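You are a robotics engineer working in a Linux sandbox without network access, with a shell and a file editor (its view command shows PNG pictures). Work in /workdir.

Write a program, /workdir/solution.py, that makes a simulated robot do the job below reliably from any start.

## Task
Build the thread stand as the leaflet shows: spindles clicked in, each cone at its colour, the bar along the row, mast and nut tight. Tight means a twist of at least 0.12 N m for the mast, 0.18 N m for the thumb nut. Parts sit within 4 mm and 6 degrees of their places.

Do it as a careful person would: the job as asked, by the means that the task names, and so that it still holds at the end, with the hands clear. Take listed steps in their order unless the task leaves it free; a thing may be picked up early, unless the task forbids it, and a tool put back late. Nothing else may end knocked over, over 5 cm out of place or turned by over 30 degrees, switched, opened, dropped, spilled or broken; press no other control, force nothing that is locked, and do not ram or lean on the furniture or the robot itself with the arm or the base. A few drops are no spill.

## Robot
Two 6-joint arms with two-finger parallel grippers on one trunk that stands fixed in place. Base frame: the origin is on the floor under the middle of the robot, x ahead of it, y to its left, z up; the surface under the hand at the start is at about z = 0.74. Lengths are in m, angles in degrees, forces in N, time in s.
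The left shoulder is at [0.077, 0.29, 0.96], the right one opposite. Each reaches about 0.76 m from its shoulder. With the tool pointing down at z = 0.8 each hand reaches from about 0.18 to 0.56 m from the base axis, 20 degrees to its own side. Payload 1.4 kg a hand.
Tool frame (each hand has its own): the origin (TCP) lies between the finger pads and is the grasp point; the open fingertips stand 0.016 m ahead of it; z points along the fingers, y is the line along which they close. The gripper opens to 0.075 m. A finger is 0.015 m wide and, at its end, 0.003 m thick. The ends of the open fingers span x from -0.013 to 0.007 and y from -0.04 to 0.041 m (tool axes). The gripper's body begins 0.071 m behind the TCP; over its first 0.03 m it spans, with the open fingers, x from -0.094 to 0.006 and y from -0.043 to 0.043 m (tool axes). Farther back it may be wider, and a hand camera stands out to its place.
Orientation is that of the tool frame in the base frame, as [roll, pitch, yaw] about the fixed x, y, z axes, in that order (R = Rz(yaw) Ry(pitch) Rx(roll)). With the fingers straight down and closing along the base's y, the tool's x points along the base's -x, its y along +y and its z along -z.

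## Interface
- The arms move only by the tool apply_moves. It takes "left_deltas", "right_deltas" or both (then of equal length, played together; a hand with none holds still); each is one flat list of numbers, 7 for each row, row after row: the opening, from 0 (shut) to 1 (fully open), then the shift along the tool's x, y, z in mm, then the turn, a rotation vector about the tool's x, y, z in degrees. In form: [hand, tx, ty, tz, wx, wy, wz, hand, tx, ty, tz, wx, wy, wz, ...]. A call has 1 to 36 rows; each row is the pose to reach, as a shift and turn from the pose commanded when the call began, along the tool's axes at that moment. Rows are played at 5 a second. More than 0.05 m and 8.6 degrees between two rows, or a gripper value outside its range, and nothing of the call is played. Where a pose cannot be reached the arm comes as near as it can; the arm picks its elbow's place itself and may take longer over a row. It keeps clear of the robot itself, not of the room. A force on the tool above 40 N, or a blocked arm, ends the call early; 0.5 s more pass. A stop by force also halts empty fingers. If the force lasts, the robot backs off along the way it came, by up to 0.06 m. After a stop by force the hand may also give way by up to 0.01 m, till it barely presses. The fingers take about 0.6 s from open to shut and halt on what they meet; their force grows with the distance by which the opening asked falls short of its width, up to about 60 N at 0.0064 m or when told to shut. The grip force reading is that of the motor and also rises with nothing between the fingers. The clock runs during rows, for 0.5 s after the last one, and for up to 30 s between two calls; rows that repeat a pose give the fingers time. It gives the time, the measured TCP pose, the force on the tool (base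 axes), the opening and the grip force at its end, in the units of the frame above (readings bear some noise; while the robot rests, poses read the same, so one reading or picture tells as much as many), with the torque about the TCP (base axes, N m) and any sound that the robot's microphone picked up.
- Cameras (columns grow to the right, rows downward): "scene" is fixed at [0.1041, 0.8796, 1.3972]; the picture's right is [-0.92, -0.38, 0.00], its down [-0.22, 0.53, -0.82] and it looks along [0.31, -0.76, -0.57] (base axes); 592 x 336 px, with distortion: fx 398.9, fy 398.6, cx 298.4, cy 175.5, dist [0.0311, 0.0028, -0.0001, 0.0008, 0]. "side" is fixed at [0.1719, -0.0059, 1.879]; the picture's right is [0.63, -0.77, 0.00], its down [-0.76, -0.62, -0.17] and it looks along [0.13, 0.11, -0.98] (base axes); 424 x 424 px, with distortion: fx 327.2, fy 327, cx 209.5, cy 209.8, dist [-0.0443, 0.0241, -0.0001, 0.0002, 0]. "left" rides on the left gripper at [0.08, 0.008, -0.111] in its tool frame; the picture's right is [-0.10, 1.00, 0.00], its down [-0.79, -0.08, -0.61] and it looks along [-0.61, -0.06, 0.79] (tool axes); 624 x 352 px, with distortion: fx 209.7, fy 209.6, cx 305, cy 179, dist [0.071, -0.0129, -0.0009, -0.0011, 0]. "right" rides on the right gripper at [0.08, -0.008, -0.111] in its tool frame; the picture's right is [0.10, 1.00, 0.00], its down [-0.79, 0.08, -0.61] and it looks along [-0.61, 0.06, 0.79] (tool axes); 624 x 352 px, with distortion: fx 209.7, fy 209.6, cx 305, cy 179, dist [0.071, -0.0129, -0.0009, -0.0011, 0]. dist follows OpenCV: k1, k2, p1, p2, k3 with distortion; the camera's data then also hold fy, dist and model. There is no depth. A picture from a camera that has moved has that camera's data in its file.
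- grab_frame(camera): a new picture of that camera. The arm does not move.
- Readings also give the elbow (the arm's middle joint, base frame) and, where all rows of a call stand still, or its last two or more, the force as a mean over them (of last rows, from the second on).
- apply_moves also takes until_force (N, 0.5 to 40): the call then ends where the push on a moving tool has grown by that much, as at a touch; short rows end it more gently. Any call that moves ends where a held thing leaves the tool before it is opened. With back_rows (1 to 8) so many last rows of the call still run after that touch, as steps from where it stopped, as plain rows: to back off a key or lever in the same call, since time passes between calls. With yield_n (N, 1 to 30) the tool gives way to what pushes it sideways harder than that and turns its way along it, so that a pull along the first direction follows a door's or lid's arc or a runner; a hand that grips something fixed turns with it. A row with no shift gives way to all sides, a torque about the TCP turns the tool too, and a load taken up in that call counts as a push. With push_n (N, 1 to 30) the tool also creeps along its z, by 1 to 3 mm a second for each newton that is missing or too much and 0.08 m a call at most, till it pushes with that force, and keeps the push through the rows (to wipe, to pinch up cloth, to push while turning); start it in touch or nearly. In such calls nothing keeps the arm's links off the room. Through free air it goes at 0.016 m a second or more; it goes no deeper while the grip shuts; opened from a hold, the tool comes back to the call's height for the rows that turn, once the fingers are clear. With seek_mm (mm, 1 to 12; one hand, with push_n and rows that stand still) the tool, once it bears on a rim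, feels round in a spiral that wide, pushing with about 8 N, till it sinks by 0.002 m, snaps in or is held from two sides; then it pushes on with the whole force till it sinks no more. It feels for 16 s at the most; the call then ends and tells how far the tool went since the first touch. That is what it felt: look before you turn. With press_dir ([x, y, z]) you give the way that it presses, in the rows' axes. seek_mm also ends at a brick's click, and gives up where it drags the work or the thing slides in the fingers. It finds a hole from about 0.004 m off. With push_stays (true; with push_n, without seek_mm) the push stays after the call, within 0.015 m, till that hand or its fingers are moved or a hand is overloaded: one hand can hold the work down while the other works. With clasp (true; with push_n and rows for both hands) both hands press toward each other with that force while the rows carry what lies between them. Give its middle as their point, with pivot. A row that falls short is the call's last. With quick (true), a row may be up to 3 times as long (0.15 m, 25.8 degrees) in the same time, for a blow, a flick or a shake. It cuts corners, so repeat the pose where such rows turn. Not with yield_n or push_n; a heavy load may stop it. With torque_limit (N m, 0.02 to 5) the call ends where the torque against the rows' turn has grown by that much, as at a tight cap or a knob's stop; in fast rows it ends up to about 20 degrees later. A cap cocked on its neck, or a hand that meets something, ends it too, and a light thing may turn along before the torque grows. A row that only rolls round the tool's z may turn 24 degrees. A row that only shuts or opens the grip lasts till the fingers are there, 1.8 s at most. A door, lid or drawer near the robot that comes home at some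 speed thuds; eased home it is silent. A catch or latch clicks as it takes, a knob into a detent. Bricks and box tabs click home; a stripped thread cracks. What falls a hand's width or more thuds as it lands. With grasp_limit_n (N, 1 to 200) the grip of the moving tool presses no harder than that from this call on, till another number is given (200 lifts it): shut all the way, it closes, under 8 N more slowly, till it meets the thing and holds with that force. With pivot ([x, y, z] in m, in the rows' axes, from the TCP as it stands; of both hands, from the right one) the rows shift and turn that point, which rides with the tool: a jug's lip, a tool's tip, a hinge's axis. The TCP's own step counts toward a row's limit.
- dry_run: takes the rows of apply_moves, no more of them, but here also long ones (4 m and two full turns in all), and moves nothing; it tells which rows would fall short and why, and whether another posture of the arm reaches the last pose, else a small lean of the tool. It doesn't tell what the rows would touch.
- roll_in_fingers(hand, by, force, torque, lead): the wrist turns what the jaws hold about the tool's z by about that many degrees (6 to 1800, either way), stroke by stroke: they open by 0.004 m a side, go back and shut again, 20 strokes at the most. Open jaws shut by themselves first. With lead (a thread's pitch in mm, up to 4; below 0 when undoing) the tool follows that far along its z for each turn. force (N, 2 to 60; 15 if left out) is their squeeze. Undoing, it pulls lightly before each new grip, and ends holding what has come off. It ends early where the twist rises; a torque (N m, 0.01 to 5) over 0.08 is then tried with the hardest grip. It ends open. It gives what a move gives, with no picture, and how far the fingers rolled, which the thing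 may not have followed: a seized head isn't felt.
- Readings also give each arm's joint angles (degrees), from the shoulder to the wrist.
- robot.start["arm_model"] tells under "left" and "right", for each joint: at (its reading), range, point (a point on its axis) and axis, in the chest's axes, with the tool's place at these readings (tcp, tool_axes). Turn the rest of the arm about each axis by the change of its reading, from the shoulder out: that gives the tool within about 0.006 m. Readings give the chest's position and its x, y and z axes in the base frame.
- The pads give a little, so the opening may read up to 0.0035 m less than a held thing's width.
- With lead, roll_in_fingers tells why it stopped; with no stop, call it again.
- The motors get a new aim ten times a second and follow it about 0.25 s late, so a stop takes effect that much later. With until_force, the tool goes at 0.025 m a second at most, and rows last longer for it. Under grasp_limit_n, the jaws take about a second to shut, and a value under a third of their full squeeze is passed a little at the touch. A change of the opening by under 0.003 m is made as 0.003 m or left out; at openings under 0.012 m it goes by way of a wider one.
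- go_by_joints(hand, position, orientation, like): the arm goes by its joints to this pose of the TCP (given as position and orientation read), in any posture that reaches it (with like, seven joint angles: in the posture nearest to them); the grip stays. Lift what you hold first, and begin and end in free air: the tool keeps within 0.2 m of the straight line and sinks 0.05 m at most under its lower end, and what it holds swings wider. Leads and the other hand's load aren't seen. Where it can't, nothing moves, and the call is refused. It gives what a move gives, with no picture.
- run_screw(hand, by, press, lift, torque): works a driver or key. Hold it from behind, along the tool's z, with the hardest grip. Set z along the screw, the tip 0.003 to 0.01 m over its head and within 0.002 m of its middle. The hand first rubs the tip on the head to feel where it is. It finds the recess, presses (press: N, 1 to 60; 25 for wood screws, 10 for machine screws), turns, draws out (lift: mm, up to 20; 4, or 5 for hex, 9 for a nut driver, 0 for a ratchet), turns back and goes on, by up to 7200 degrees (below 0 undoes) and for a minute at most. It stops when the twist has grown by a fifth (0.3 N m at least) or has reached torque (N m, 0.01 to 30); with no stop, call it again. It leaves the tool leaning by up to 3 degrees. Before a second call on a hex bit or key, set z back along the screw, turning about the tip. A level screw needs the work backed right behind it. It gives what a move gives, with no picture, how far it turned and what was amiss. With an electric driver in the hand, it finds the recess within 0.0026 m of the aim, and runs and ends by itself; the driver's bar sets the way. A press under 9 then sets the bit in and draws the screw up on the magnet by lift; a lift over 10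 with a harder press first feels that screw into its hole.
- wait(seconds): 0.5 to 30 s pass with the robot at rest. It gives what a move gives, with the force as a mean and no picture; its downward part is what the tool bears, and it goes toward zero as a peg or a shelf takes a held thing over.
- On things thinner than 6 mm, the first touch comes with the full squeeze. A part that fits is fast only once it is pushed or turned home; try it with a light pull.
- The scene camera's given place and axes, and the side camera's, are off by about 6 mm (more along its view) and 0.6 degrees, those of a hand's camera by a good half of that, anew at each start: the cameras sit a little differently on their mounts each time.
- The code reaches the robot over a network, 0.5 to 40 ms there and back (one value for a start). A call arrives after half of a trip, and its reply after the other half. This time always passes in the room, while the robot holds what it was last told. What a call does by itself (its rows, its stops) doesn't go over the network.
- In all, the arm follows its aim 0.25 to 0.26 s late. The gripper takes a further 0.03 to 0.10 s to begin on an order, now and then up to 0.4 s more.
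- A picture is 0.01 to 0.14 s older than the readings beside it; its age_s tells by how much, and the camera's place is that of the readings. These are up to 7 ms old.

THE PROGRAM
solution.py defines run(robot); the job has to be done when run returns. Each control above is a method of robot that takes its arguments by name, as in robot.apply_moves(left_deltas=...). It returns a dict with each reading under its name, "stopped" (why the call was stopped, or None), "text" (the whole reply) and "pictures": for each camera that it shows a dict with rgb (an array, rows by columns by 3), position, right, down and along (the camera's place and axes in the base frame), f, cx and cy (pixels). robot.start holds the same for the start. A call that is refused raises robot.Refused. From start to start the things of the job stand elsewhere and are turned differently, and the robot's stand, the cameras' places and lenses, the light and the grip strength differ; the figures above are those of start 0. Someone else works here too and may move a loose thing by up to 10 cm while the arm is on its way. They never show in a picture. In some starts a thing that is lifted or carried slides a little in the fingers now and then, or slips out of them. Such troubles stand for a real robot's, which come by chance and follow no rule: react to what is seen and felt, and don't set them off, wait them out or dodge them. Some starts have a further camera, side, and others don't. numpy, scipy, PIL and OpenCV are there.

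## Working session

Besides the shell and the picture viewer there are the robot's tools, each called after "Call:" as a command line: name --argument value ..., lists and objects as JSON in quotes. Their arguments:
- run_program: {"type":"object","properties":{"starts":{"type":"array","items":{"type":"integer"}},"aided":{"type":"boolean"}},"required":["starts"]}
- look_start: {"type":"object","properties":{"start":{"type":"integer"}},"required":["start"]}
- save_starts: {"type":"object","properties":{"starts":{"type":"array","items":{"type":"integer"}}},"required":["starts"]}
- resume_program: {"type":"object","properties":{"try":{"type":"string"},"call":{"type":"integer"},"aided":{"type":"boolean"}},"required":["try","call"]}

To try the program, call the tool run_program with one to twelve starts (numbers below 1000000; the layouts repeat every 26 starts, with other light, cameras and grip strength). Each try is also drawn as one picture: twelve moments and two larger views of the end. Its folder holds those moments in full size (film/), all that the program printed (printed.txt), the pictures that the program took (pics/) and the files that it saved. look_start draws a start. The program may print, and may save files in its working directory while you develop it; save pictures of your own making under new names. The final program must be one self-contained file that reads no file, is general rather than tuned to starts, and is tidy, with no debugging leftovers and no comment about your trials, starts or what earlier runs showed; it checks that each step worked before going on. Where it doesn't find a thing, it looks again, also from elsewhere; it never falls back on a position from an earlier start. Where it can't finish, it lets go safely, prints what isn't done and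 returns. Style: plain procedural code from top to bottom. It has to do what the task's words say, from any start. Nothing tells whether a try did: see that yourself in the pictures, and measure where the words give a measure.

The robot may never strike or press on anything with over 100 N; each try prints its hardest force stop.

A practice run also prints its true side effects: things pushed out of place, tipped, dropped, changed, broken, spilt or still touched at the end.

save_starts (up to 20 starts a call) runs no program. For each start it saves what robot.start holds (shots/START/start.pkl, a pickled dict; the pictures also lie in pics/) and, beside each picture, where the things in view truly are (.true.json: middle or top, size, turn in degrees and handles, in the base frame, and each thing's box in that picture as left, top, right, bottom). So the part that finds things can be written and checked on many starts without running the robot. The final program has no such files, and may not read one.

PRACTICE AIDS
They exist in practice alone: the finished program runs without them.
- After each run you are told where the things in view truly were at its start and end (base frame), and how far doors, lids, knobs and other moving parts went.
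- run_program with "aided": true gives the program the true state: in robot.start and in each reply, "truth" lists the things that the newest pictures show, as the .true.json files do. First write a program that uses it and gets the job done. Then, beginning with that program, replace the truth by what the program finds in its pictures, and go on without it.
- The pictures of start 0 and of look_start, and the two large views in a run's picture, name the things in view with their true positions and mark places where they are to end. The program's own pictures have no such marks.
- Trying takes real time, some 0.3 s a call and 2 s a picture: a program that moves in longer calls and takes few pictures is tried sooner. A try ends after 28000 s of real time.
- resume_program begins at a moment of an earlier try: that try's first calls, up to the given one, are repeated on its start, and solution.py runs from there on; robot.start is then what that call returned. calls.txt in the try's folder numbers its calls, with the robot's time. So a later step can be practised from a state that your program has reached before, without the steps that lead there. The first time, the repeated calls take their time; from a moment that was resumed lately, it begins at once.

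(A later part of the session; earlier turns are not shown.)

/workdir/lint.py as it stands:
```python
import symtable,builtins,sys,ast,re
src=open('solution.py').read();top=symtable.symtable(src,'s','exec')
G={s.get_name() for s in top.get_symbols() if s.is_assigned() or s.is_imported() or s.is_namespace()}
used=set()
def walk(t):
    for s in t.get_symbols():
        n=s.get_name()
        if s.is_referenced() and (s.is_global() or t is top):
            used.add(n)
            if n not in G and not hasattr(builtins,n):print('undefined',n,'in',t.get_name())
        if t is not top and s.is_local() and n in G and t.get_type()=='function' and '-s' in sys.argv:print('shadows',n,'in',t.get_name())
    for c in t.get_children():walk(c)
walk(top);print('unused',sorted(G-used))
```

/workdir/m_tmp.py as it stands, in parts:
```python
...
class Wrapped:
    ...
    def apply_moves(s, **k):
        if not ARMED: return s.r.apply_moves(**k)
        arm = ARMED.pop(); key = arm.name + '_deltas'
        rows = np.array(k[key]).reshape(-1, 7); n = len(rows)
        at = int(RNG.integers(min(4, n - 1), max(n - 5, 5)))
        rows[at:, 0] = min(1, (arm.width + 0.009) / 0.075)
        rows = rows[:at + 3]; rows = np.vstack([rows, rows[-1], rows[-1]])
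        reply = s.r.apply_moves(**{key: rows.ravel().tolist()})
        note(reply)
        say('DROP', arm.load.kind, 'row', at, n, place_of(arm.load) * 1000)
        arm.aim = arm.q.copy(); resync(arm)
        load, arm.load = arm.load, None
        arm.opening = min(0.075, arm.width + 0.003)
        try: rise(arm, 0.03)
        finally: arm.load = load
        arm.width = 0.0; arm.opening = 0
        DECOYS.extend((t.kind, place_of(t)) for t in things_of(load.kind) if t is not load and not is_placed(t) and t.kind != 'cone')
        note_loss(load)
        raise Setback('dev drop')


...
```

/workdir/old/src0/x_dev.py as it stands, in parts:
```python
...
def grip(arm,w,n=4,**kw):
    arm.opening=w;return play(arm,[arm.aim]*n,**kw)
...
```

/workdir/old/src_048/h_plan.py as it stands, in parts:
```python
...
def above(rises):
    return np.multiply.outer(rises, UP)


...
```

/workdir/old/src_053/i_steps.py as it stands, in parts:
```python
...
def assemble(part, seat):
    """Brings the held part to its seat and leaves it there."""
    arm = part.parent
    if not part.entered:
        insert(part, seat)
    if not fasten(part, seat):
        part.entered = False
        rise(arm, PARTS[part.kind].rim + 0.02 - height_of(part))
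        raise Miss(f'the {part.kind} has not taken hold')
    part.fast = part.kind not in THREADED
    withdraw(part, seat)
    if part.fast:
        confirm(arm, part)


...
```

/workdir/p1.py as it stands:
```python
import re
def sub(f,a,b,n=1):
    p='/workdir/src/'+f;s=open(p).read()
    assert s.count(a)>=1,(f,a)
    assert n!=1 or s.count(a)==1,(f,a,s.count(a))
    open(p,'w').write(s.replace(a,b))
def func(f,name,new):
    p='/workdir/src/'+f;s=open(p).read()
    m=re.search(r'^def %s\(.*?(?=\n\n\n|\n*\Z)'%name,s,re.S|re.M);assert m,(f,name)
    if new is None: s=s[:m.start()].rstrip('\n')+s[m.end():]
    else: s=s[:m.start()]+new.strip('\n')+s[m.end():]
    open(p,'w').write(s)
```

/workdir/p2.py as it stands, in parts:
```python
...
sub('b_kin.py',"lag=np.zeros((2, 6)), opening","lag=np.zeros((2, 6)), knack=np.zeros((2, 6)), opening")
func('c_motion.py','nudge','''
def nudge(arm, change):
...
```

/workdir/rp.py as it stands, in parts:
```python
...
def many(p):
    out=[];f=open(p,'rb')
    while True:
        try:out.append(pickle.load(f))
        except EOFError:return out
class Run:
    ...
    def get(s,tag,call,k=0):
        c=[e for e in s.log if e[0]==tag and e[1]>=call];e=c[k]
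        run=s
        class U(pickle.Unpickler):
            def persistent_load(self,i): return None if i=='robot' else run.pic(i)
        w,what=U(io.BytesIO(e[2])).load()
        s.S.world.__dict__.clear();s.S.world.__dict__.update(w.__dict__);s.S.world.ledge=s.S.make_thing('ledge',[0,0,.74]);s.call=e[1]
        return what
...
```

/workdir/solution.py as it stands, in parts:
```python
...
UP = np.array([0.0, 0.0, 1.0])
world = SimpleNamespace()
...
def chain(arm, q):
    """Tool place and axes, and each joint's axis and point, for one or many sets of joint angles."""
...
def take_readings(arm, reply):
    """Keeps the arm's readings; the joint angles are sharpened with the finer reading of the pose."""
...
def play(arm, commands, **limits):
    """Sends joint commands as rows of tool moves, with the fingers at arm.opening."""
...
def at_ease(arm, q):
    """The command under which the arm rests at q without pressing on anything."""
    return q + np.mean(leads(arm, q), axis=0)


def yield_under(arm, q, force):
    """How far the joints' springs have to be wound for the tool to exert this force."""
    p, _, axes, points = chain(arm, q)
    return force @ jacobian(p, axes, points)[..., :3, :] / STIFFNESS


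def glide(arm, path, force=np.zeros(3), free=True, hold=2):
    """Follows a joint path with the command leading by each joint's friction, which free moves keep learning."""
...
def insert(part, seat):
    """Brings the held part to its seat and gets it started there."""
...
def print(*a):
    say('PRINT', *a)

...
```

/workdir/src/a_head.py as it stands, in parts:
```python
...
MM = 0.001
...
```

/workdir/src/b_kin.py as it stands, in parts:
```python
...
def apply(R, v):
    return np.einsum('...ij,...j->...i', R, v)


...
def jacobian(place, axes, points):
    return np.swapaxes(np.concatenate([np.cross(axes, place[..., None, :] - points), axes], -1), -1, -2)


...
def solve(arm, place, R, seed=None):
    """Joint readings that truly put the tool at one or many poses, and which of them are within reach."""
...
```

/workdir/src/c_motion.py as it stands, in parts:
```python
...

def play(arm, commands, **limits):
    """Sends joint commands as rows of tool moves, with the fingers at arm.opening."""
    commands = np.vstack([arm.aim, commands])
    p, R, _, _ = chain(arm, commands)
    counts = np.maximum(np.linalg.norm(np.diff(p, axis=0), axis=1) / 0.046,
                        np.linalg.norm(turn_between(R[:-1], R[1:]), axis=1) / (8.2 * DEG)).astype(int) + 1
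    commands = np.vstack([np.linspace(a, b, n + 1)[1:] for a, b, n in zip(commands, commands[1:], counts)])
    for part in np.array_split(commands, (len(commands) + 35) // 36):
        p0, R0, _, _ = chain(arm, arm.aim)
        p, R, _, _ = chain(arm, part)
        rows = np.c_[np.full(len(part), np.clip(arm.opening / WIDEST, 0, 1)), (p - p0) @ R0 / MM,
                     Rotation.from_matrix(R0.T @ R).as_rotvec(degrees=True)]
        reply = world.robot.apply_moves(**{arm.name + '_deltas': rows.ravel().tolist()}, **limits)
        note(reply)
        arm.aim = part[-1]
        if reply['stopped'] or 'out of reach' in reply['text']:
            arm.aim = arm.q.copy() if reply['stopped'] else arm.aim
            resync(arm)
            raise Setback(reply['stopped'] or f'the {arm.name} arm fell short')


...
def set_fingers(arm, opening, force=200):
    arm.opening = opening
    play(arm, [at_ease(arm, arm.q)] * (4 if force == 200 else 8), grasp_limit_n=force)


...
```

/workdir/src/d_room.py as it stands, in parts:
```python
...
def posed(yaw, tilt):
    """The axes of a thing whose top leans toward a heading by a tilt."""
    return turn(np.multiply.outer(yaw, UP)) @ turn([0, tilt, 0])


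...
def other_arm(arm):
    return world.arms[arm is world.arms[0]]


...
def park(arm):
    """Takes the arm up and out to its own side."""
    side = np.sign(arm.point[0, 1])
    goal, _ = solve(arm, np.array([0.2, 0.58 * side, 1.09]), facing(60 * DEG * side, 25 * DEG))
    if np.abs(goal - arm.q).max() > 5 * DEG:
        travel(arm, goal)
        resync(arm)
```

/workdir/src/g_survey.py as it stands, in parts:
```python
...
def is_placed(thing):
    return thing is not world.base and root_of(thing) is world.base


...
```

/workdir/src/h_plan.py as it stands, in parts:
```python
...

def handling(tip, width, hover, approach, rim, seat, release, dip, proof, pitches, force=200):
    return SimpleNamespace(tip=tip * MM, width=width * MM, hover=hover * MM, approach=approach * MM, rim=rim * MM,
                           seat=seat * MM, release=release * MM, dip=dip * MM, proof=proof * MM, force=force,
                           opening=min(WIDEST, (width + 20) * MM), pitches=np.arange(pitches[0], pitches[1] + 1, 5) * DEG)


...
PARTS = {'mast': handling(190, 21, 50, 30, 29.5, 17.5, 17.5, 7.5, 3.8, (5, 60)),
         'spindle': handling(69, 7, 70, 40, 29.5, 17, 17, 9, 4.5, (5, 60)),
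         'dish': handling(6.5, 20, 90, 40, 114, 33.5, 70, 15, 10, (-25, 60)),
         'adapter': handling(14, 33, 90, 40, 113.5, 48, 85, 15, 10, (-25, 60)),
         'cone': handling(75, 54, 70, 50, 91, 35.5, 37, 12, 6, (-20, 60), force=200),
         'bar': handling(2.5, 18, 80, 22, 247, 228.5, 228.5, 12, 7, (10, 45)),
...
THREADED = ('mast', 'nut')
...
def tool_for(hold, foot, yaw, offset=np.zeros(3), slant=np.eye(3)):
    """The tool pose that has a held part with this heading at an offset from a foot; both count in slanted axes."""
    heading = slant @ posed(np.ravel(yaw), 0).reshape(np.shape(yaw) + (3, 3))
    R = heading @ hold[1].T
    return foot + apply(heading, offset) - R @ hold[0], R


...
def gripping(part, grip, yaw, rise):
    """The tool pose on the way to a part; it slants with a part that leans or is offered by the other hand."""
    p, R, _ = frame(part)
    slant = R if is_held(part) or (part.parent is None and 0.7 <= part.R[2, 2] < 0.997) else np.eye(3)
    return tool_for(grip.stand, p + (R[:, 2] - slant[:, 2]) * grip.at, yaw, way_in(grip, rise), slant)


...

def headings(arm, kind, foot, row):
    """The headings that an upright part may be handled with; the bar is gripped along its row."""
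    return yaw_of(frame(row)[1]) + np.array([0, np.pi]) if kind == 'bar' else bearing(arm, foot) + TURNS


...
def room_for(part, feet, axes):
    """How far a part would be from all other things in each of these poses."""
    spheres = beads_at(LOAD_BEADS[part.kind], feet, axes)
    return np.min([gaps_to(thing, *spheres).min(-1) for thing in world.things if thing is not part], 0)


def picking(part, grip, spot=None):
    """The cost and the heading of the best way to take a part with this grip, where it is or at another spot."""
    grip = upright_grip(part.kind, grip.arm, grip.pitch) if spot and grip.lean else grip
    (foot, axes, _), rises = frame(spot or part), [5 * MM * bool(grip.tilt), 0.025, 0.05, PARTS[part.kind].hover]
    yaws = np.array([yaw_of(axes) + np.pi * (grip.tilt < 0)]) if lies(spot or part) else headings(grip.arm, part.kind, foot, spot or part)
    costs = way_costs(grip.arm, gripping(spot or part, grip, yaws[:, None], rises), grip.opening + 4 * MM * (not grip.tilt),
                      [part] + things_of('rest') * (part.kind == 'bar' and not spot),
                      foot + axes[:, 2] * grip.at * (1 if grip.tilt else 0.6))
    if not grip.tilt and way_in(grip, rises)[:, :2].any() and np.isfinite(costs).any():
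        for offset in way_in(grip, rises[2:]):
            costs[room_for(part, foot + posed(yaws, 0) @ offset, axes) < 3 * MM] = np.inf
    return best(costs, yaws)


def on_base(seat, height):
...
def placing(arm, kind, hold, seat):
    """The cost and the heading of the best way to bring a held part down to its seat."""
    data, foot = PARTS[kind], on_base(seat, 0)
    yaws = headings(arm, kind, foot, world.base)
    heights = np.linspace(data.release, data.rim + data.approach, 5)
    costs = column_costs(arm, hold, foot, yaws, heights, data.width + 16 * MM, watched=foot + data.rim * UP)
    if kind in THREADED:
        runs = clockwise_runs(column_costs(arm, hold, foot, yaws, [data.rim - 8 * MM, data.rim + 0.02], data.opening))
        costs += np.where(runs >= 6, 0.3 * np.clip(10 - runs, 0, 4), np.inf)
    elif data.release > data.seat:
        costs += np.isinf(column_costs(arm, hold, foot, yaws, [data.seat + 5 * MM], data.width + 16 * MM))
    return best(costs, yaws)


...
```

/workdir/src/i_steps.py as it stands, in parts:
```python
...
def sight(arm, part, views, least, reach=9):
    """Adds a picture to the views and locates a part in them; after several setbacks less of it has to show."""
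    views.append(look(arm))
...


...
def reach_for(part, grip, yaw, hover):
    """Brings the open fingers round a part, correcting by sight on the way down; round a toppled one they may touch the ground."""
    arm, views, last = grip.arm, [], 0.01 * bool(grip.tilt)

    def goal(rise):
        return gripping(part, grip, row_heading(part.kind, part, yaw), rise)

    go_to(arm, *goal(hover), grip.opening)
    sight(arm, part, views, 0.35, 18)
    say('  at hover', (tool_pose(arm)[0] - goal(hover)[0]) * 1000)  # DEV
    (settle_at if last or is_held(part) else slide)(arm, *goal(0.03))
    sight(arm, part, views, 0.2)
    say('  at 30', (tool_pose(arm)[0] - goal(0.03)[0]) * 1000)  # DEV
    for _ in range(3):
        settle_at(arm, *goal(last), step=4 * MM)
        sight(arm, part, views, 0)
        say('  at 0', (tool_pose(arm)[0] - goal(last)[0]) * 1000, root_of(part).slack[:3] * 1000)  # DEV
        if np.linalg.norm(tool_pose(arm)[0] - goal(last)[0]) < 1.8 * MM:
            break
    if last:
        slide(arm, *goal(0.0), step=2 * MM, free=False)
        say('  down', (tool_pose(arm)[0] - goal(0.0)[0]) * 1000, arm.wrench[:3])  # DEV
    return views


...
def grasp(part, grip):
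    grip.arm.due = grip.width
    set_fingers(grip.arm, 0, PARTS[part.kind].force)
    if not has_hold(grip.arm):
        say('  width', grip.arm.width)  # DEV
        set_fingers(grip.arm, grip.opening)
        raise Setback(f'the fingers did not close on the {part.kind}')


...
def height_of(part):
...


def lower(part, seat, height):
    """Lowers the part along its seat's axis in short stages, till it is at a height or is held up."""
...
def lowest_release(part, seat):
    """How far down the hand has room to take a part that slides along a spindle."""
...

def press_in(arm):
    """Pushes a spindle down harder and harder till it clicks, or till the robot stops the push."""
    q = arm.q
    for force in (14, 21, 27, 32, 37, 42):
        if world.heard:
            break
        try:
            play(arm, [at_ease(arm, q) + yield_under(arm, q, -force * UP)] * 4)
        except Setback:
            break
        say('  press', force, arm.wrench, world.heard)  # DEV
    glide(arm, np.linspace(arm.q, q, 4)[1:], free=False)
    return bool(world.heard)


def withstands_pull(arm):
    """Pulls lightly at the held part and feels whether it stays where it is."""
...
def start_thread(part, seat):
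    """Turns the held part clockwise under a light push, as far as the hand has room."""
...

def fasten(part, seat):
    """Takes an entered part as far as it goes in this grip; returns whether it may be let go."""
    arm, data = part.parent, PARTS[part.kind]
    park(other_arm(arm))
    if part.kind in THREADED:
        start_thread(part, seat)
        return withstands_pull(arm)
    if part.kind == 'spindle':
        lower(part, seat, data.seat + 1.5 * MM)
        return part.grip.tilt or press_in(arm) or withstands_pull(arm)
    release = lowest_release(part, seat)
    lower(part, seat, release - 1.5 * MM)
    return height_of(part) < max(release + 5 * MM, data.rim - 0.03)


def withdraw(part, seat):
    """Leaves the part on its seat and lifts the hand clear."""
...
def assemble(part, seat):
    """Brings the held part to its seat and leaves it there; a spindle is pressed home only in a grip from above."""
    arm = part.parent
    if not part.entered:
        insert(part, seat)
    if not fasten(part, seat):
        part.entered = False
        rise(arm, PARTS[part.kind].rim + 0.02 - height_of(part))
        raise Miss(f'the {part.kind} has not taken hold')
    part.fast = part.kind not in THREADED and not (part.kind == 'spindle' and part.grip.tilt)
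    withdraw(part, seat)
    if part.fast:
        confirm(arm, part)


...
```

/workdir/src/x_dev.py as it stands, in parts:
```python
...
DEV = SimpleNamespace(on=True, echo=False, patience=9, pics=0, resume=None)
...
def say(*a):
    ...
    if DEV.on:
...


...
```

```bash
cd /workdir; export OMP_NUM_THREADS=1 OPENBLAS_NUM_THREADS=1; cat build.py; cat > /tmp/mk.py <<'EOF'
import sys,base64
sys.path.insert(0,'/workdir')
from rp import *
r=Run('054_start124');S=r.S
r.get('advance',382)
mv=dict(many(r.dir+'/moves.pkl'))
out=[]
for k,arm in enumerate(S.world.arms):
    d={n:(v.tolist() if isinstance(v,np.ndarray) else v) for n,v in arm.__dict__.items() if n in 'name at axis skew skew2 point tcp tool low high zero shift lag knack opening due'.split()}
    d['aim']=mv[431][k][0].tolist(); d['lag']=mv[430][k][4].tolist()
    out.append(d)
open('/workdir/m_tmp.py','w').write('''

ARMS = %r

def run(robot):
    world.robot, world.heard = robot, []
    world.arms = [SimpleNamespace(stance=None, load=None, **{n: np.array(v) if isinstance(v, list) else v for n, v in d.items()}) for d in ARMS]
    for arm in world.arms:
        take_readings(arm, robot.start)
    arm = world.arms[1]
    arm.opening = 0
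    q = arm.q
    for force in np.arange(6, 42, 2.5):
        aim = at_ease(arm, q) + yield_under(arm, q, -force * UP)
        try:
            play(arm, [aim] * 3)
        except Setback as s:
            builtins.print(force, 'stop', s)
            break
        builtins.print(force, 'dev %%.1f' %% (np.linalg.norm(chain(arm, aim)[0] - chain(arm, arm.q)[0]) * 1000), arm.wrench, world.heard)
        if world.heard:
            break
    glide(arm, np.linspace(arm.q, q, 4)[1:], free=False)
''' % out)
EOF
python3 /tmp/mk.py; python3 build.py dev m_tmp.py; tail -30 solution.py | cut -c1-150
```

```text
import sys,glob,os,re
mode=sys.argv[1]
files=sorted(glob.glob('/workdir/src/*.py'))
if mode=='final':
    src=''.join(open(f).read() for f in files if 'x_dev' not in f)
    src=''.join(l for l in src.splitlines(True) if not l.rstrip().endswith('# DEV'))
else:
    src=''.join(open(f).read() for f in files)
    if len(sys.argv)>2: src+=open(sys.argv[2]).read()
    else: src+='\nmain = run\n'
    src+='''

def run(robot):
    try: main(robot)
    except BaseException: say(traceback.format_exc()); raise
    finally: flush()
'''
compile(src,'solution.py','exec')
open('/workdir/solution.py','w').write(src);print(len(src.splitlines()),'lines')
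2680 lines
    say('PRINT', *a)


ARMS = [{'name': 'left', 'at': [0.02007128639793479, 0.29740410453983374, 1.5755087157752812, 1.2999212268853768, 1.5598007525073323, -0.0038397243543

def run(robot):
    world.robot, world.heard = robot, []
    world.arms = [SimpleNamespace(stance=None, load=None, **{n: np.array(v) if isinstance(v, list) else v for n, v in d.items()}) for d in ARMS]
    for arm in world.arms:
        take_readings(arm, robot.start)
    arm = world.arms[1]
    arm.opening = 0
    q = arm.q
    for force in np.arange(6, 42, 2.5):
        aim = at_ease(arm, q) + yield_under(arm, q, -force * UP)
        try:
            play(arm, [aim] * 3)
        except Setback as s:
            builtins.print(force, 'stop', s)
            break
        builtins.print(force, 'dev %.1f' % (np.linalg.norm(chain(arm, aim)[0] - chain(arm, arm.q)[0]) * 1000), arm.wrench, world.heard)
        if world.heard:
            break
    glide(arm, np.linspace(arm.q, q, 4)[1:], free=False)


def run(robot):
    try: main(robot)
    except BaseException: say(traceback.format_exc()); raise
    finally: flush()
```

```bash
cd /workdir; sed -i 's/^def run(robot):\n    world.robot/XX/' m_tmp.py; sed -i 's/^def run(robot):/def main(robot):/' m_tmp.py; python3 build.py dev m_tmp.py
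```

```text
2680 lines
```

Call:
resume_program --try "054_start124" --call 430

```text
start 124: the program ran to its end; ended at 967 s after 8 calls; force stops 0; side effects: ts spindle1 is still touched; picture: runs/055_start124/film.png
truly, at the start (base frame, m): thread stand base middle [0.413, 0.074, 0.755], turned -92.0 degrees; cone dish middle [0.345, -0.208, 0.747], turned -15.0 degrees; cone adapter middle [0.478, 0.361, 0.761], turned -12.0 degrees; yellow thread cone middle [0.528, 0.236, 0.796], turned -33.0 degrees; cone dish middle [0.347, -0.359, 0.747], turned -172.0 degrees; cone adapter middle [0.64, 0.315, 0.761], turned -164.0 degrees; orange thread cone middle [0.317, 0.314, 0.796], turned 127.0 degrees; cone dish middle [0.447, -0.254, 0.747], turned 80.0 degrees; cone adapter middle [0.549, 0.35, 0.761], turned 29.0 degrees; teal thread cone middle [0.33, 0.432, 0.796], turned 103.0 degrees; cone dish middle [0.7, -0.258, 0.747], turned 33.0 degrees; cone adapter middle [0.557, 0.114, 0.761], turned 34.0 degrees; purple thread cone middle [0.421, 0.441, 0.796], turned -180.0 degrees; thread guide bar middle [0.269, 0.082, 0.758], turned -78.0 degrees; spindle middle [0.571, 0.012, 0.799], turned -87.0 degrees; spindle middle [0.574, -0.033, 0.799], turned -87.0 degrees
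truly, at the end (base frame, m): thread stand base middle [0.413, 0.073, 0.755], turned -92.0 degrees; cone dish middle [0.345, -0.208, 0.747], turned -15.0 degrees; cone adapter middle [0.478, 0.361, 0.761], turned -12.0 degrees; yellow thread cone middle [0.528, 0.236, 0.796], turned -33.0 degrees; cone dish middle [0.347, -0.359, 0.747], turned -172.0 degrees; cone adapter middle [0.64, 0.315, 0.761], turned -164.0 degrees; orange thread cone middle [0.317, 0.314, 0.796], turned 127.0 degrees; cone dish middle [0.447, -0.254, 0.747], turned 80.0 degrees; cone adapter middle [0.549, 0.35, 0.761], turned 29.0 degrees; teal thread cone middle [0.33, 0.432, 0.796], turned 103.0 degrees; cone dish middle [0.7, -0.258, 0.747], turned 33.0 degrees; cone adapter middle [0.557, 0.114, 0.761], turned 34.0 degrees; purple thread cone middle [0.476, 0.455, 0.796], turned -180.0 degrees; thread guide bar middle [0.269, 0.082, 0.758], turned -78.0 degrees; spindle middle [0.42, 0.129, 0.806], turned -135.0 degrees; spindle middle [0.423, 0.214, 0.807], turned -61.0 degrees
6.0 dev 38.9 [ 0.7   1.4   8.5  -0.14  0.1   0.01] []
8.5 dev 57.6 [ 0.9   0.3   9.3  -0.08  0.07  0.  ] []
11.0 dev 76.2 [-0.4  -1.8   9.5  -0.07  0.03  0.  ] []
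13.5 dev 94.9 [-0.8  -0.8  13.6  -0.09  0.07  0.  ] []
16.0 dev 113.2 [-1.4  -1.3  14.7  -0.1   0.1   0.02] []
18.5 stop stopped in row 3 (right hand): the arm was blocked; the commanded pose is now the measured one
```

```bash
cd /workdir; awk '$1>=1100' runs/054_start121/log.txt | grep -E "stroke|TIGHTEN|PRINT|pull|DIPPED" | cut -c1-130 | awk 'NR<12 || NR>38'; echo; awk '$1>=1190' runs/054_start122/log.txt | grep -vE "steered|way |dip |pose " | cut -c1-150 | head -90
```

```text
1115 2347.5   DIPPED nut [-0.3  0. ] [-0.63 -0.96  4.86] [1.5 0.5 1.9]
1120 2366.7   first stroke 100 [ 2.28 -1.    0.63] [-0.4  -1.6  -1.7  -0.14  0.08  0.02]
1121 2369.2   pull [0.41 0.38 0.59] [-0.2 -2.3 -4.6]
1124 2374.8 TIGHTEN nut left pitch 40 from 3 to -87
1137 2408.2   stroke [ 2.   -0.6  -0.1   0.01  0.24  0.05] 0.0247 z 2.8 []
1143 2421.5   stroke [ 3.1  -0.6   0.5  -0.01  0.24  0.03] 0.0238 z 2.6 []
1149 2434.9   stroke [ 1.4  -1.6  -0.9   0.02  0.22  0.02] 0.0247 z 2.5 []
1155 2448.0   stroke [ 1.7  -1.6   0.6   0.14  0.27  0.04] 0.0238 z 2.2 []
1162 2463.0   stroke [ 0.1   0.4   0.   -0.05  0.23  0.07] 0.0247 z 2.0 []
1168 2476.4   stroke [ 1.3  -1.2   0.4   0.04  0.4   0.03] 0.024 z 1.8 []
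1175 2491.1   stroke [ 0.3  -0.1   0.9   0.    0.24  0.02] 0.0247 z 1.5 []
1358 2843.4   stroke [-0.8  -0.2   0.2   0.01 -0.03  0.23] 0.0247 z -2.9 []
1364 2852.2   stroke [ 0.3  -1.   -0.4   0.02  0.02  0.24] 0.0247 z -2.9 []
1370 2860.9   stroke [ 0.   -0.8  -0.3  -0.02  0.05  0.24] 0.0247 z -2.9 []
1377 2871.3   stroke [-0.4  -1.3   0.3  -0.06  0.01  0.24] 0.0247 z -2.9 []
1384 2881.5   stroke [ 0.   -0.5  -0.3  -0.06  0.    0.26] 0.0247 z -2.9 []
1390 2890.5   stroke [ 0.5  -0.6   0.1   0.01  0.01  0.22] 0.0247 z -2.9 []
1394 2895.8 PRINT setback: the nut does not get tight
1439 3007.6 TIGHTEN nut left pitch 40 from 4 to -86
1448 3028.0   stroke [-1.8  -0.1   1.1  -0.03  0.14  0.26] 0.0247 z 0.8 []
1454 3039.0   stroke [-0.3  -1.    1.2  -0.01  0.06  0.28] 0.0247 z 0.6 []
1459 3050.3 PRINT the thread stand is built

1194 2601.5    borne base 0.65/0.00 bar 0.40/0.14 mast 0.52/0.31 nut 0.40/0.05
1194 2601.5    borne base 0.65/0.00 bar 0.37/0.12 mast 0.51/0.31 nut 0.40/0.05
1196 2607.7     stuck [ 1.08  0.44 -2.48] [-0.3  0.  -0.1]
1198 2611.0     stuck [ 1.1   0.13 -2.53] [0.7 0.2 1.4]
1202 2614.3    borne base 0.65/0.00 bar 0.46/0.21 mast 0.50/0.21 nut 0.46/0.07
1202 2614.3    borne base 0.67/0.00 bar 0.46/0.19 mast 0.47/0.21 nut 0.44/0.07
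1202 2614.3   DIPPED nut [-0.3  0. ] [-1.08 -1.75  2.87] [1.9 0.5 1.2]
1207 2631.6   first stroke 80 [ 2.23 -0.15  0.34] [-0.5  -0.7  -1.7  -0.08  0.    0.  ]
1208 2634.1   pull [-0.09  0.53  0.7 ] [-0.5 -1.8 -5.3]
1211 2639.7 TIGHTEN nut left pitch 45 from 20 to -90
1215 2655.1    borne base 0.00 bar 0.41 mast 0.74 nut 0.41
1215 2655.1   at hover [ 0.36 -4.08 -2.23]
1217 2657.1    borne base 0.00 bar 0.44 mast 0.78 nut 0.47
1217 2657.1   at 30 [ 0.89 -1.03  1.13]
1222 2665.0    borne base 0.00 bar 0.32 mast 0.84 nut 0.27
1222 2665.0   at 0 [ 0.04  0.37 -0.61] [-2.03  0.02  0.26]
1224 2671.8   stroke [-0.9  -0.6  -0.7   0.06  0.1   0.01] 0.0248 z 2.5 []
1227 2678.3    borne base 0.00 bar 0.44 mast 0.88 nut 0.26
1230 2686.8   stroke [ 1.9  -1.3   0.2   0.07  0.17  0.05] 0.0248 z 2.5 []
1233 2693.2    borne base 0.00 bar 0.46 mast 0.82 nut 0.23
1236 2701.7   stroke [-2.1  -0.7   0.5   0.08  0.07  0.03] 0.0248 z 3.0 []
1239 2708.2    borne base 0.00 bar 0.46 mast 0.84 nut 0.21
1243 2718.2   stroke [-2.4  -1.1   0.3   0.1   0.15  0.02] 0.0248 z 2.4 []
1246 2724.7    borne base 0.00 bar 0.45 mast 0.84 nut 0.26
1249 2733.1   stroke [-1.4  -1.4  -0.5   0.01  0.15  0.04] 0.0248 z 2.0 []
1252 2739.6    borne base 0.00 bar 0.43 mast 0.84 nut 0.24
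1255 2748.0   stroke [ 0.6  -2.2  -0.2   0.04  0.11  0.03] 0.0244 z 1.8 []
1258 2754.5    borne base 0.00 bar 0.47 mast 0.87 nut 0.29
1261 2762.9   stroke [-0.7  -1.4  -0.2   0.07  0.16  0.07] 0.0244 z 1.8 []
1264 2769.4    borne base 0.00 bar 0.44 mast 0.87 nut 0.14
1264 2769.4 PRINT setback: the nut is not where it was
1301 2854.7    rack None [588.55 -89.41 740.  ] score 0.64 borne 0.95
1301 2854.7 mast in rack []
1301 2854.7 spindle in rack []
1302 2854.7    borne base 0.00 bar 0.00 mast 0.00 nut 0.00
1302 2854.7    borne base 0.00 bar 0.00 mast 0.00 nut 0.00
1302 2854.7   SEATED nut [0. 0. 0.] [0. 0. 0.] borne nan [np.float64(-0.5195806343734771)]
1308 2882.8    borne base 0.00 bar 0.35 mast 0.79 nut 0.66
1308 2882.8   SEATED nut [-0.04  0.19  3.76] [-0.49 -0.11  0.1 ] borne 0.66 [np.float64(0.009762772636135956)]
1308 2882.8 TIGHTEN nut left pitch 45 from 20 to -90
1310 2890.0    borne base 0.00 bar 0.51 mast 0.79 nut 0.42
1310 2890.0   at hover [-1.22 -1.6  -5.66]
1312 2891.7    borne base 0.00 bar 0.41 mast 0.83 nut 0.48
1312 2891.7   at 30 [-0.38 -0.56 -3.24]
1317 2899.4    borne base 0.00 bar 0.42 mast 0.87 nut 0.29
1317 2899.4   at 0 [-0.14  0.63 -1.37] [-1.06  0.19  0.49]
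1319 2906.2   stroke [-0.4  -1.7   0.8   0.07  0.15  0.06] 0.0244 z 3.9 []
1322 2912.7    borne base 0.00 bar 0.44 mast 0.86 nut 0.30
1325 2921.1   stroke [ 0.8  -1.5   0.7   0.13  0.23  0.05] 0.0241 z 3.8 []
1328 2927.6    borne base 0.00 bar 0.48 mast 0.83 nut 0.26
1331 2936.0   stroke [ 2.3  -2.4   0.6   0.15  0.16  0.01] 0.0237 z 4.0 []
1334 2942.5    borne base 0.00 bar 0.45 mast 0.87 nut 0.23
1337 2950.9   stroke [ 3.9  -2.5   2.3   0.08  0.22  0.01] 0.0237 z 3.6 []
1340 2957.3    borne base 0.00 bar 0.44 mast 0.88 nut 0.20
1340 2957.3 PRINT setback: the nut is not where it was
1372 3033.9    rack None [588.57 -89.75 740.  ] score 0.68 borne 0.96
1372 3033.9 mast in rack []
1372 3033.9 spindle in rack []
1373 3033.9    borne base 0.00 bar 0.00 mast 0.00 nut 0.00
1373 3033.9    borne base 0.00 bar 0.00 mast 0.00 nut 0.00
1373 3033.9   SEATED nut [0. 0. 0.] [0. 0. 0.] borne nan [np.float64(-0.3473995162652318)]
1379 3061.7    borne base 0.00 bar 0.43 mast 0.78 nut 0.65
1379 3061.7   SEATED nut [-0.12  0.11  2.47] [-0.33 -0.19  0.02] borne 0.65 [np.float64(-0.006731717655846457)]
1379 3061.7 TIGHTEN nut left pitch 45 from 20 to -90
1381 3069.0    borne base 0.00 bar 0.48 mast 0.82 nut 0.38
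1381 3069.0   at hover [-1.67 -1.44 -5.63]
1383 3070.8    borne base 0.00 bar 0.46 mast 0.83 nut 0.40
1383 3070.8   at 30 [-0.24 -0.1  -2.09]
1388 3078.9    borne base 0.00 bar 0.44 mast 0.87 nut 0.24
1388 3078.9   at 0 [ 0.29 -0.32  0.23] [-1.14  0.13  0.26]
1390 3085.8   stroke [ 0.2  -2.   -0.2  -0.05  0.16  0.04] 0.0237 z 2.8 []
1393 3092.3    borne base 0.00 bar 0.47 mast 0.84 nut 0.17
1393 3092.3 PRINT setback: the nut is not where it was
1426 3172.2    rack None [588.47 -89.78 740.  ] score 0.64 borne 0.96
1426 3172.2 mast in rack []
1426 3172.2 spindle in rack []
1427 3172.2    borne base 0.00 bar 0.00 mast 0.00 nut 0.00
1427 3172.2    borne base 0.00 bar 0.00 mast 0.00 nut 0.00
1427 3172.2   SEATED nut [0. 0. 0.] [0. 0. 0.] borne nan [np.float64(0.01723245212537105)]
1433 3199.8    borne base 0.00 bar 0.47 mast 0.81 nut 0.72
1433 3199.8   SEATED nut [0.04 0.15 2.15] [-0.55  0.06  0.02] borne 0.72 [np.float64(-0.0533543218762191)]
1433 3199.8 TIGHTEN nut left pitch 35 from 10 to -80
1435 3207.2    borne base 0.00 bar 0.37 mast 0.81 nut 0.68
1435 3207.2   at hover [-2.75  0.18 -2.83]
1437 3209.1    borne base 0.00 bar 0.41 mast 0.83 nut 0.67
1437 3209.1   at 30 [ 1.41  1.54 -1.93]
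1440 3213.8    borne base 0.00 bar 0.53 mast 0.87 nut 0.43
1440 3213.8   at 0 [ 0.41  0.07 -0.15] [-0.39  0.8   0.4 ]
1442 3220.1   stroke [ 1.8  -0.5   0.    0.11  0.19  0.05] 0.0241 z 2.4 []
1445 3225.9    borne base 0.00 bar 0.53 mast 0.86 nut 0.39
```

```bash
cd /workdir; awk '$1>=1175 && $1<=1394' runs/054_start121/log.txt | grep -E "stroke" | cut -c1-100; echo; for s in $(seq 116 127); do echo "$s: $(sed -n '/TIGHTEN nut/,$p' runs/054_start$s/log.txt | grep -E '  stroke' | sed -E 's/.*\[(.*)\] 0.*z .*/\1/' | awk '{printf "%s ", $6}' | cut -c1-260)"; done
```

```text
1175 2491.1   stroke [ 0.3  -0.1   0.9   0.    0.24  0.02] 0.0247 z 1.5 []
1183 2507.4   stroke [ 1.2  -0.1   0.1   0.05  0.26  0.05] 0.024 z 1.3 []
1189 2520.8   stroke [-0.1  -0.4  -0.6  -0.01  0.2   0.04] 0.0247 z 1.0 []
1195 2534.1   stroke [-0.1  -0.5  -0.1   0.05  0.31  0.04] 0.024 z 0.7 []
1201 2547.5   stroke [-1.1  -0.1  -0.3  -0.03  0.16 -0.02] 0.0247 z 0.5 []
1207 2560.8   stroke [ 0.7  -1.7  -0.4   0.04  0.33  0.01] 0.0242 z 0.3 []
1216 2579.0   stroke [ 1.3  -0.2   1.5  -0.09  0.22  0.04] 0.0245 z 0.0 []
1223 2593.8   stroke [ 0.1  -0.4   0.2   0.05  0.27  0.03] 0.0245 z -0.2 []
1229 2607.1   stroke [ 0.9  -0.3  -0.3  -0.06  0.19  0.01] 0.0245 z -0.4 []
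1235 2620.4   stroke [ 0.4  -0.9   0.5   0.04  0.25  0.04] 0.0247 z -0.6 []
1241 2633.7   stroke [ 0.4  -0.8  -0.2  -0.05  0.13  0.01] 0.024 z -0.9 []
1249 2649.8   stroke [ 0.2  -0.5  -0.5   0.02  0.23  0.06] 0.0247 z -1.1 []
1256 2664.7   stroke [ 1.9  -2.2   0.5   0.03  0.15  0.03] 0.0238 z -1.4 []
1264 2681.2   stroke [-0.1  -0.5   0.6  -0.02  0.29  0.02] 0.0247 z -1.6 []
1271 2695.8   stroke [ 0.7  -0.9  -0.3   0.09  0.23  0.06] 0.0238 z -1.9 []
1277 2709.0   stroke [-1.8  -0.6  -0.2  -0.03  0.21  0.04] 0.0247 z -2.1 []
1283 2722.3   stroke [ 1.3  -1.    0.1   0.06  0.29  0.06] 0.024 z -2.4 []
1292 2740.2   stroke [-1.2   0.5  -1.1  -0.04  0.07  0.13] 0.0245 z -2.6 []
1298 2751.1   stroke [ 1.9  -1.8   0.4   0.04  0.02  0.04] 0.0245 z -2.8 []
1304 2762.2   stroke [-1.9  -0.2   0.   -0.05  0.03  0.17] 0.0247 z -2.9 []
1310 2773.2   stroke [ 0.2  -0.7   0.5  -0.05  0.01  0.15] 0.0247 z -2.9 []
1316 2781.9   stroke [ 0.1  -0.4  -0.2  -0.06 -0.01  0.17] 0.0247 z -2.9 []
1322 2790.7   stroke [ 0.6  -1.6  -0.3  -0.1   0.03  0.16] 0.0247 z -2.9 []
1328 2799.5   stroke [-0.1  -0.4   0.3  -0.09  0.01  0.21] 0.0247 z -2.9 []
1334 2808.3   stroke [-0.4  -0.5   0.5  -0.06  0.02  0.18] 0.0247 z -2.9 []
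1340 2817.1   stroke [ 0.7  -2.    1.2  -0.04  0.02  0.2 ] 0.0247 z -2.9 []
1346 2825.9   stroke [ 0.5  -0.8   0.7   0.06  0.01  0.18] 0.0247 z -2.9 []
1352 2834.6   stroke [ 2.1  -2.1  -0.6  -0.02  0.    0.2 ] 0.0247 z -2.9 []
1358 2843.4   stroke [-0.8  -0.2   0.2   0.01 -0.03  0.23] 0.0247 z -2.9 []
1364 2852.2   stroke [ 0.3  -1.   -0.4   0.02  0.02  0.24] 0.0247 z -2.9 []
1370 2860.9   stroke [ 0.   -0.8  -0.3  -0.02  0.05  0.24] 0.0247 z -2.9 []
1377 2871.3   stroke [-0.4  -1.3   0.3  -0.06  0.01  0.24] 0.0247 z -2.9 []
1384 2881.5   stroke [ 0.   -0.5  -0.3  -0.06  0.    0.26] 0.0247 z -2.9 []
1390 2890.5   stroke [ 0.5  -0.6   0.1   0.01  0.01  0.22] 0.0247 z -2.9 []

116: 0.02 0.04 -0.03 0.02 0.06 0.05 0.06 0.04 -0.01 0.03 0.06 0.04 0.05 0.08 -0.01 0.04 0.04 0.05 0.28 0.42 
117: 0.06 0.06 0.03 0.04 0.01 0.06 0.05 0.02 0.03 0.07 0.06 0.02 0.03 0.04 0.05 0. 0.02 0.05 0.15 0.25 0.29 
118: 0.01 0.02 0.06 0.01 0.02 0.03 0.06 0.05 0.05 0.06 0.05 0.01 0.05 0.01 0.03 0.06 0.01 -0.02 0.31 0.44 
119: 0.03 0.04 0.08 0.04 0.08 -0.03 0.08 0.04 0.03 0.05 0.06 0.06 0.06 0.02 0.04 0.07 -0.02 0.05 0.15 0.33 0.35 
120: 0.02 0.04 0.03 0.06 0.04 0.04 0.04 0.04 0.06 -0.03 0.09 0.05 0.08 -0.01 0.02 0.1 0. 0. 0.14 0.34 0.29 
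121: 0.05 0.03 0.02 0.04 0.07 0.03 0.02 0.05 0.04 0.04 -0.02 0.01 0.04 0.03 0.01 0.04 0.01 0.06 0.03 0.02 0.06 0.04 0.06 0.13 0.04 0.17 0.15 0.17 0.16 0.21 0.18 0.2 0.18 0.2 0.23 0.24 0.24 0.24 0.26 0.22 0.26 0.28 
122: 0.01 0.05 0.03 0.02 0.04 0.03 0.07 0.06 0.05 0.01 0.01 0.04 0.05 0.03 0.02 -0.03 0.07 -0.02 0.01 0.02 0.1 0.34 0.3 
123: 0.06 0.04 0.09 0.04 0.02 0.05 0. -0.01 0.03 0. 0.02 0.02 -0.02 0.02 0.04 0.04 0.01 0.04 0.05 0.18 0.41 
124: 0.06 0.03 0.04 0.04 0.05 0.06 0.07 0.01 0. 0.03 0.04 0.04 0.08 0.06 0.05 0.07 0.06 0.02 0.02 0.02 0.07 0.11 0.12 0.19 0.48 
125: 0.02 0.05 0.01 -0.01 -0.01 0.01 0.04 0.02 0.01 0.02 -0.02 0.01 0.06 0.02 0.02 -0.02 -0.02 -0.01 -0.01 0.28 0.24 0.25 
126: 0. 0.03 0.01 -0.02 0.03 0.05 0.09 0.05 0.04 0.02 0.03 0.03 0.09 0.01 0.08 0.02 0.04 -0.02 0.02 0.46 
127: 0.05 0.02 0.04 0.02 0.02 0.05 0.04 0.05 0.03 0.03 0.03 0.06 0.03 -0.02 0. 0. 0.05 0.04 0.06 0.04 -0.04 0.08 0.13 0.46 
```

```bash
cd /workdir; export OMP_NUM_THREADS=1 OPENBLAS_NUM_THREADS=1; cat /tmp/ov.py; python3 /tmp/ov.py 054_start122 245 1227 1246 1264 1340 1393 1445
```

```text
import sys
sys.path.insert(0,'/workdir')
from rp import *
S=load('abcdefghijx');S.DEV.on=False
R=Run(sys.argv[1],S);ims=[]
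for c in sys.argv[3:]:
    sightings,free,reaches=R.get('fit',int(c))
    found=S.fit(sightings,free,reaches)
    part=sightings[-1][1][-1]
    for v,_ in sightings[-2:]:
        ims.append(around(S,v,[e for e in found if e.view is v],S.place_of(part)+S.frame(part)[1][:,2]*float(sys.argv[2])/1000,(55,55),3,'%s %s'%(R.call,v.arm.name)))
show(ims,4)
```

View /workdir/v/a.png

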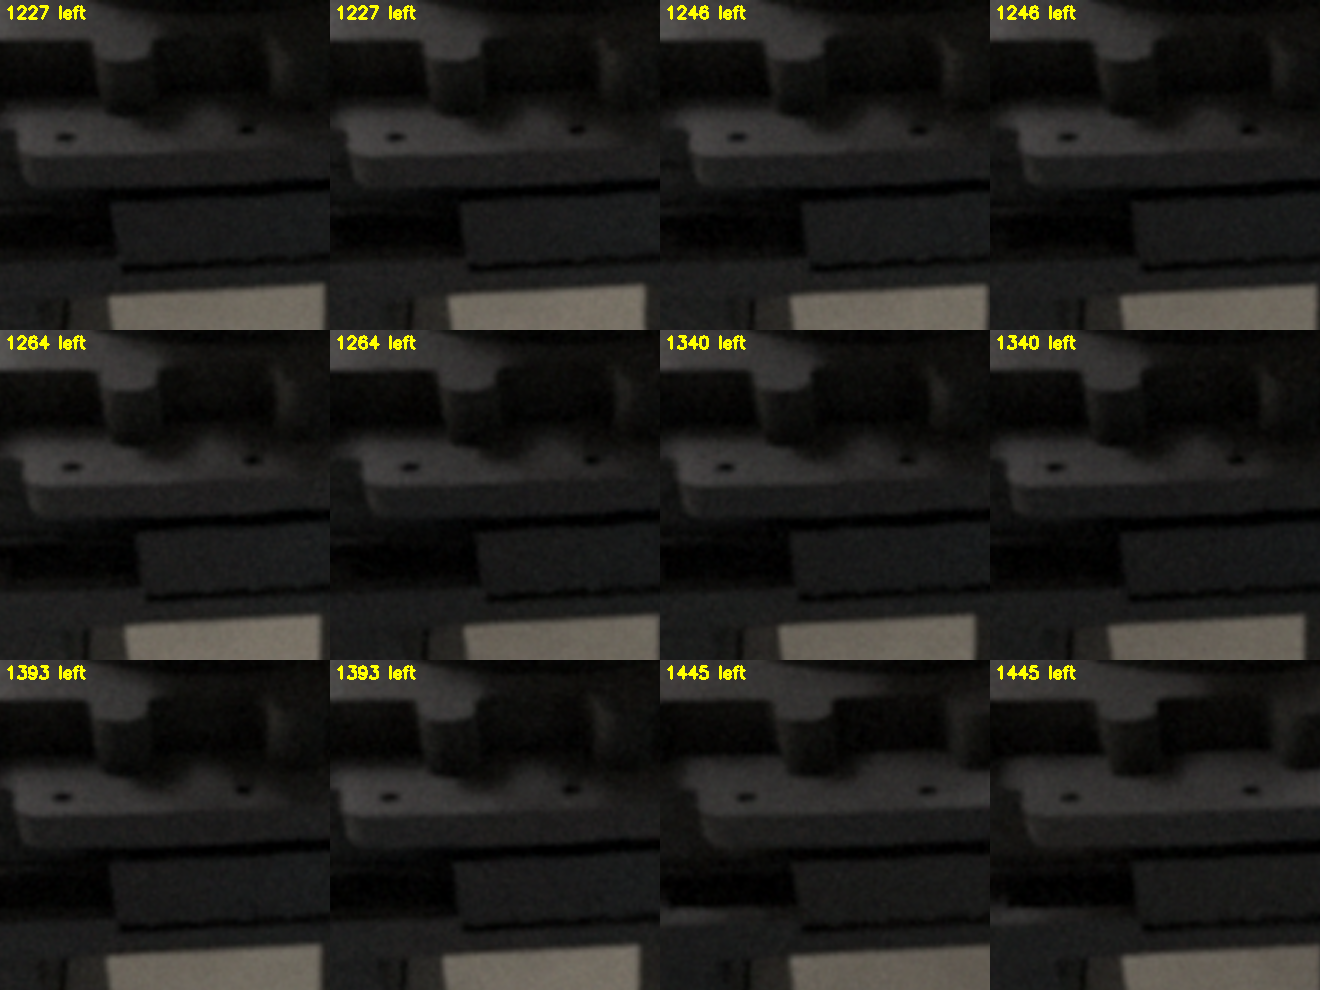

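```bash
cd /workdir; ls -la v/a.png; grep -n "dev_snapshot" src/*.py | cut -c1-140
```

```text
-rw-r--r-- 1 agent agent 1010390 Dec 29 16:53 v/a.png
src/e_sight.py:208:    if len(reaches) > 3 or len(free) > 1: dev_snapshot('fit', sightings, free, reaches)  # DEV
src/g_survey.py:150:    dev_snapshot('stock', views)  # DEV
src/g_survey.py:274:    dev_snapshot('examine', views, part)  # DEV
src/g_survey.py:282:    dev_snapshot('seek', views, earlier)  # DEV
src/g_survey.py:294:            dev_snapshot('missing', views, like)  # DEV
src/h_plan.py:329:    dev_snapshot('plan', kind)  # DEV
src/i_steps.py:198:    dev_snapshot('pass', part)  # DEV
src/j_run.py:65:    dev_snapshot('advance', kind)  # DEV
src/x_dev.py:16:def dev_snapshot(tag, *what):
```

```bash
cd /workdir; export OMP_NUM_THREADS=1 OPENBLAS_NUM_THREADS=1; python3 /tmp/ov.py 054_start122 8 1246 1264 1393 1445
```

```text
(no output)
```

View /workdir/v/a.png

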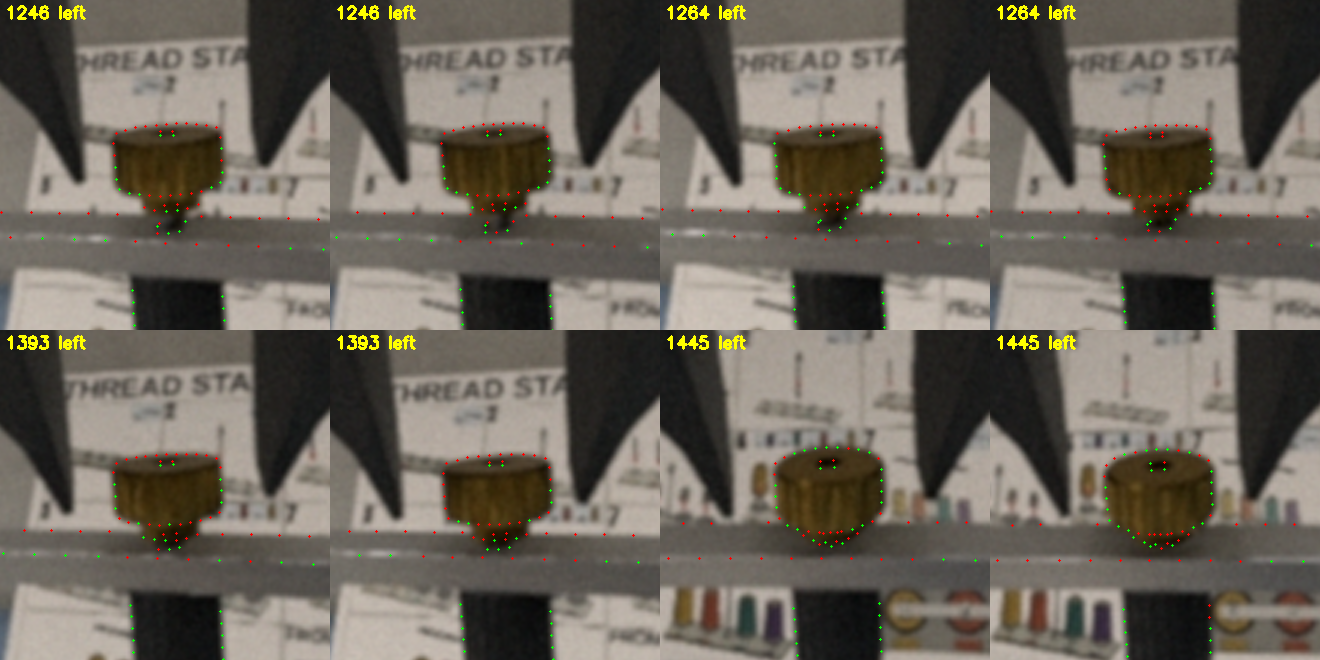

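```bash
cd /workdir; export OMP_NUM_THREADS=1 OPENBLAS_NUM_THREADS=1; cat > /tmp/e.py <<'EOF'
from p1 import *
sub('h_plan.py', "dip, proof, pitches, force=200):", "dip, proof, pitches):")
sub('h_plan.py', "proof=proof * MM, force=force,", "proof=proof * MM,")
sub('h_plan.py', "(-20, 60), force=200),", "(-20, 60)),")
func('c_motion.py', 'set_fingers', '''def set_fingers(arm, opening):
    arm.opening = opening
    play(arm, [at_ease(arm, arm.q)] * 4)
''')
sub('c_motion.py', "def play(arm, commands, **limits):", "def play(arm, commands):")
sub('c_motion.py', "rows.ravel().tolist()}, **limits)", "rows.ravel().tolist()})")
sub('i_steps.py', "set_fingers(grip.arm, 0, PARTS[part.kind].force)", "set_fingers(grip.arm, 0)")
sub('i_steps.py', "sight(arm, part, views, 0.2)\n        settle_at", "sight(arm, part, views, 0.1)\n        settle_at")
sub('h_plan.py', '''def headings(arm, kind, foot, row):''', '''def pressing_costs(arm, place, R):
    """How awkward it is to press down hard in these poses: stretched far out, the arm gives way too much."""
    q = solve(arm, place, R)[0]
    p, _, axes, points = chain(arm, q)
    give = np.linalg.norm(apply(jacobian(p, axes, points)[:, :3], yield_under(arm, q, -UP)), axis=1)
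    return np.clip(2 * (give / MM - 4.3), 0, 6)


def headings(arm, kind, foot, row):''')
sub('h_plan.py', '''            costs[room_for(part, foot + posed(yaws, 0) @ offset, axes) < 3 * MM] = np.inf
''', '''            costs[room_for(part, foot + posed(yaws, 0) @ offset, axes) < 3 * MM] = np.inf
    if part.kind == 'spindle' and is_placed(part):
        costs += 2 * pressing_costs(grip.arm, *gripping(part, grip, yaws, 0.0))
''')
sub('h_plan.py', '''    elif data.release > data.seat:
''', '''    elif kind == 'spindle':
        costs += pressing_costs(arm, *tool_for(hold, foot + data.seat * UP, yaws))
    elif data.release > data.seat:
''')
func('i_steps.py', 'press_in', '''def press_in(arm):
    """Pushes a spindle down harder and harder till it clicks; returns False if the arm gives way too far before that."""
    q, blocked = arm.q, False
    for force in (14, 21, 27, 32, 37, 42):
        if world.heard:
            break
        try:
            play(arm, [at_ease(arm, q) + yield_under(arm, q, -force * UP)] * 4)
        except Setback as setback:
            blocked = 'blocked' in str(setback)
            break
        say('  press', force, arm.wrench, world.heard)  # DEV
    glide(arm, np.linspace(arm.q, q, 4)[1:], free=False)
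    return bool(world.heard) or not blocked
''')
func('i_steps.py', 'fasten', '''def fasten(part, seat):
    """Takes an entered part as far as it goes in this grip, and notes whether that is all the way; returns whether it may be let go."""
    arm, data = part.parent, PARTS[part.kind]
    park(other_arm(arm))
    part.fast = part.kind not in THREADED
    if part.kind in THREADED:
        start_thread(part, seat)
        return withstands_pull(arm)
    if part.kind == 'spindle':
        lower(part, seat, data.seat + 1.5 * MM)
        part.fast = not part.grip.tilt and press_in(arm)
        return not part.fast or bool(world.heard) or withstands_pull(arm)
    release = lowest_release(part, seat)
    lower(part, seat, release - 1.5 * MM)
    return height_of(part) < max(release + 5 * MM, data.rim - 0.03)
''')
sub('i_steps.py', '''    """Brings the held part to its seat and leaves it there; a spindle is pressed home only in a grip from above."""''', '''    """Brings the held part to its seat and leaves it there."""''')
sub('i_steps.py', '''    part.fast = part.kind not in THREADED and not (part.kind == 'spindle' and part.grip.tilt)
''', '')
EOF
PYTHONPATH=. python3 /tmp/e.py; python3 build.py dev; python3 lint.py; grep -n "is_placed" src/*.py | head -3; grep -n "heard" src/*.py | cut -c1-160
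```

```text
2673 lines
unused ['finger', 'os']
src/g_survey.py:144:def is_placed(thing):
src/g_survey.py:151:    kept = [thing for thing in world.things if is_placed(thing) or any(thing is arm.load for arm in world.arms)]
src/h_plan.py:179:    if part.kind == 'spindle' and is_placed(part):
src/c_motion.py:14:    world.heard += [sound for sound in ('snap', 'click') if sound in reply['text'].partition('heard')[2]]
src/i_steps.py:145:    world.heard.clear()
src/i_steps.py:453:        if world.heard:
src/i_steps.py:460:        say('  press', force, arm.wrench, world.heard)  # DEV
src/i_steps.py:462:    return bool(world.heard) or not blocked
src/i_steps.py:504:        return not part.fast or bool(world.heard) or withstands_pull(arm)
src/i_steps.py:609:    say('  stroke', arm.wrench, arm.width, 'z %.1f' % (part.slack[2] * 1000), world.heard)  # DEV
src/j_run.py:102:    world.robot, world.heard, world.random = robot, [], np.random.default_rng(0)
src/x_dev.py:35:    if r['stopped'] or 'reach' in t or 'heard' in t:
```

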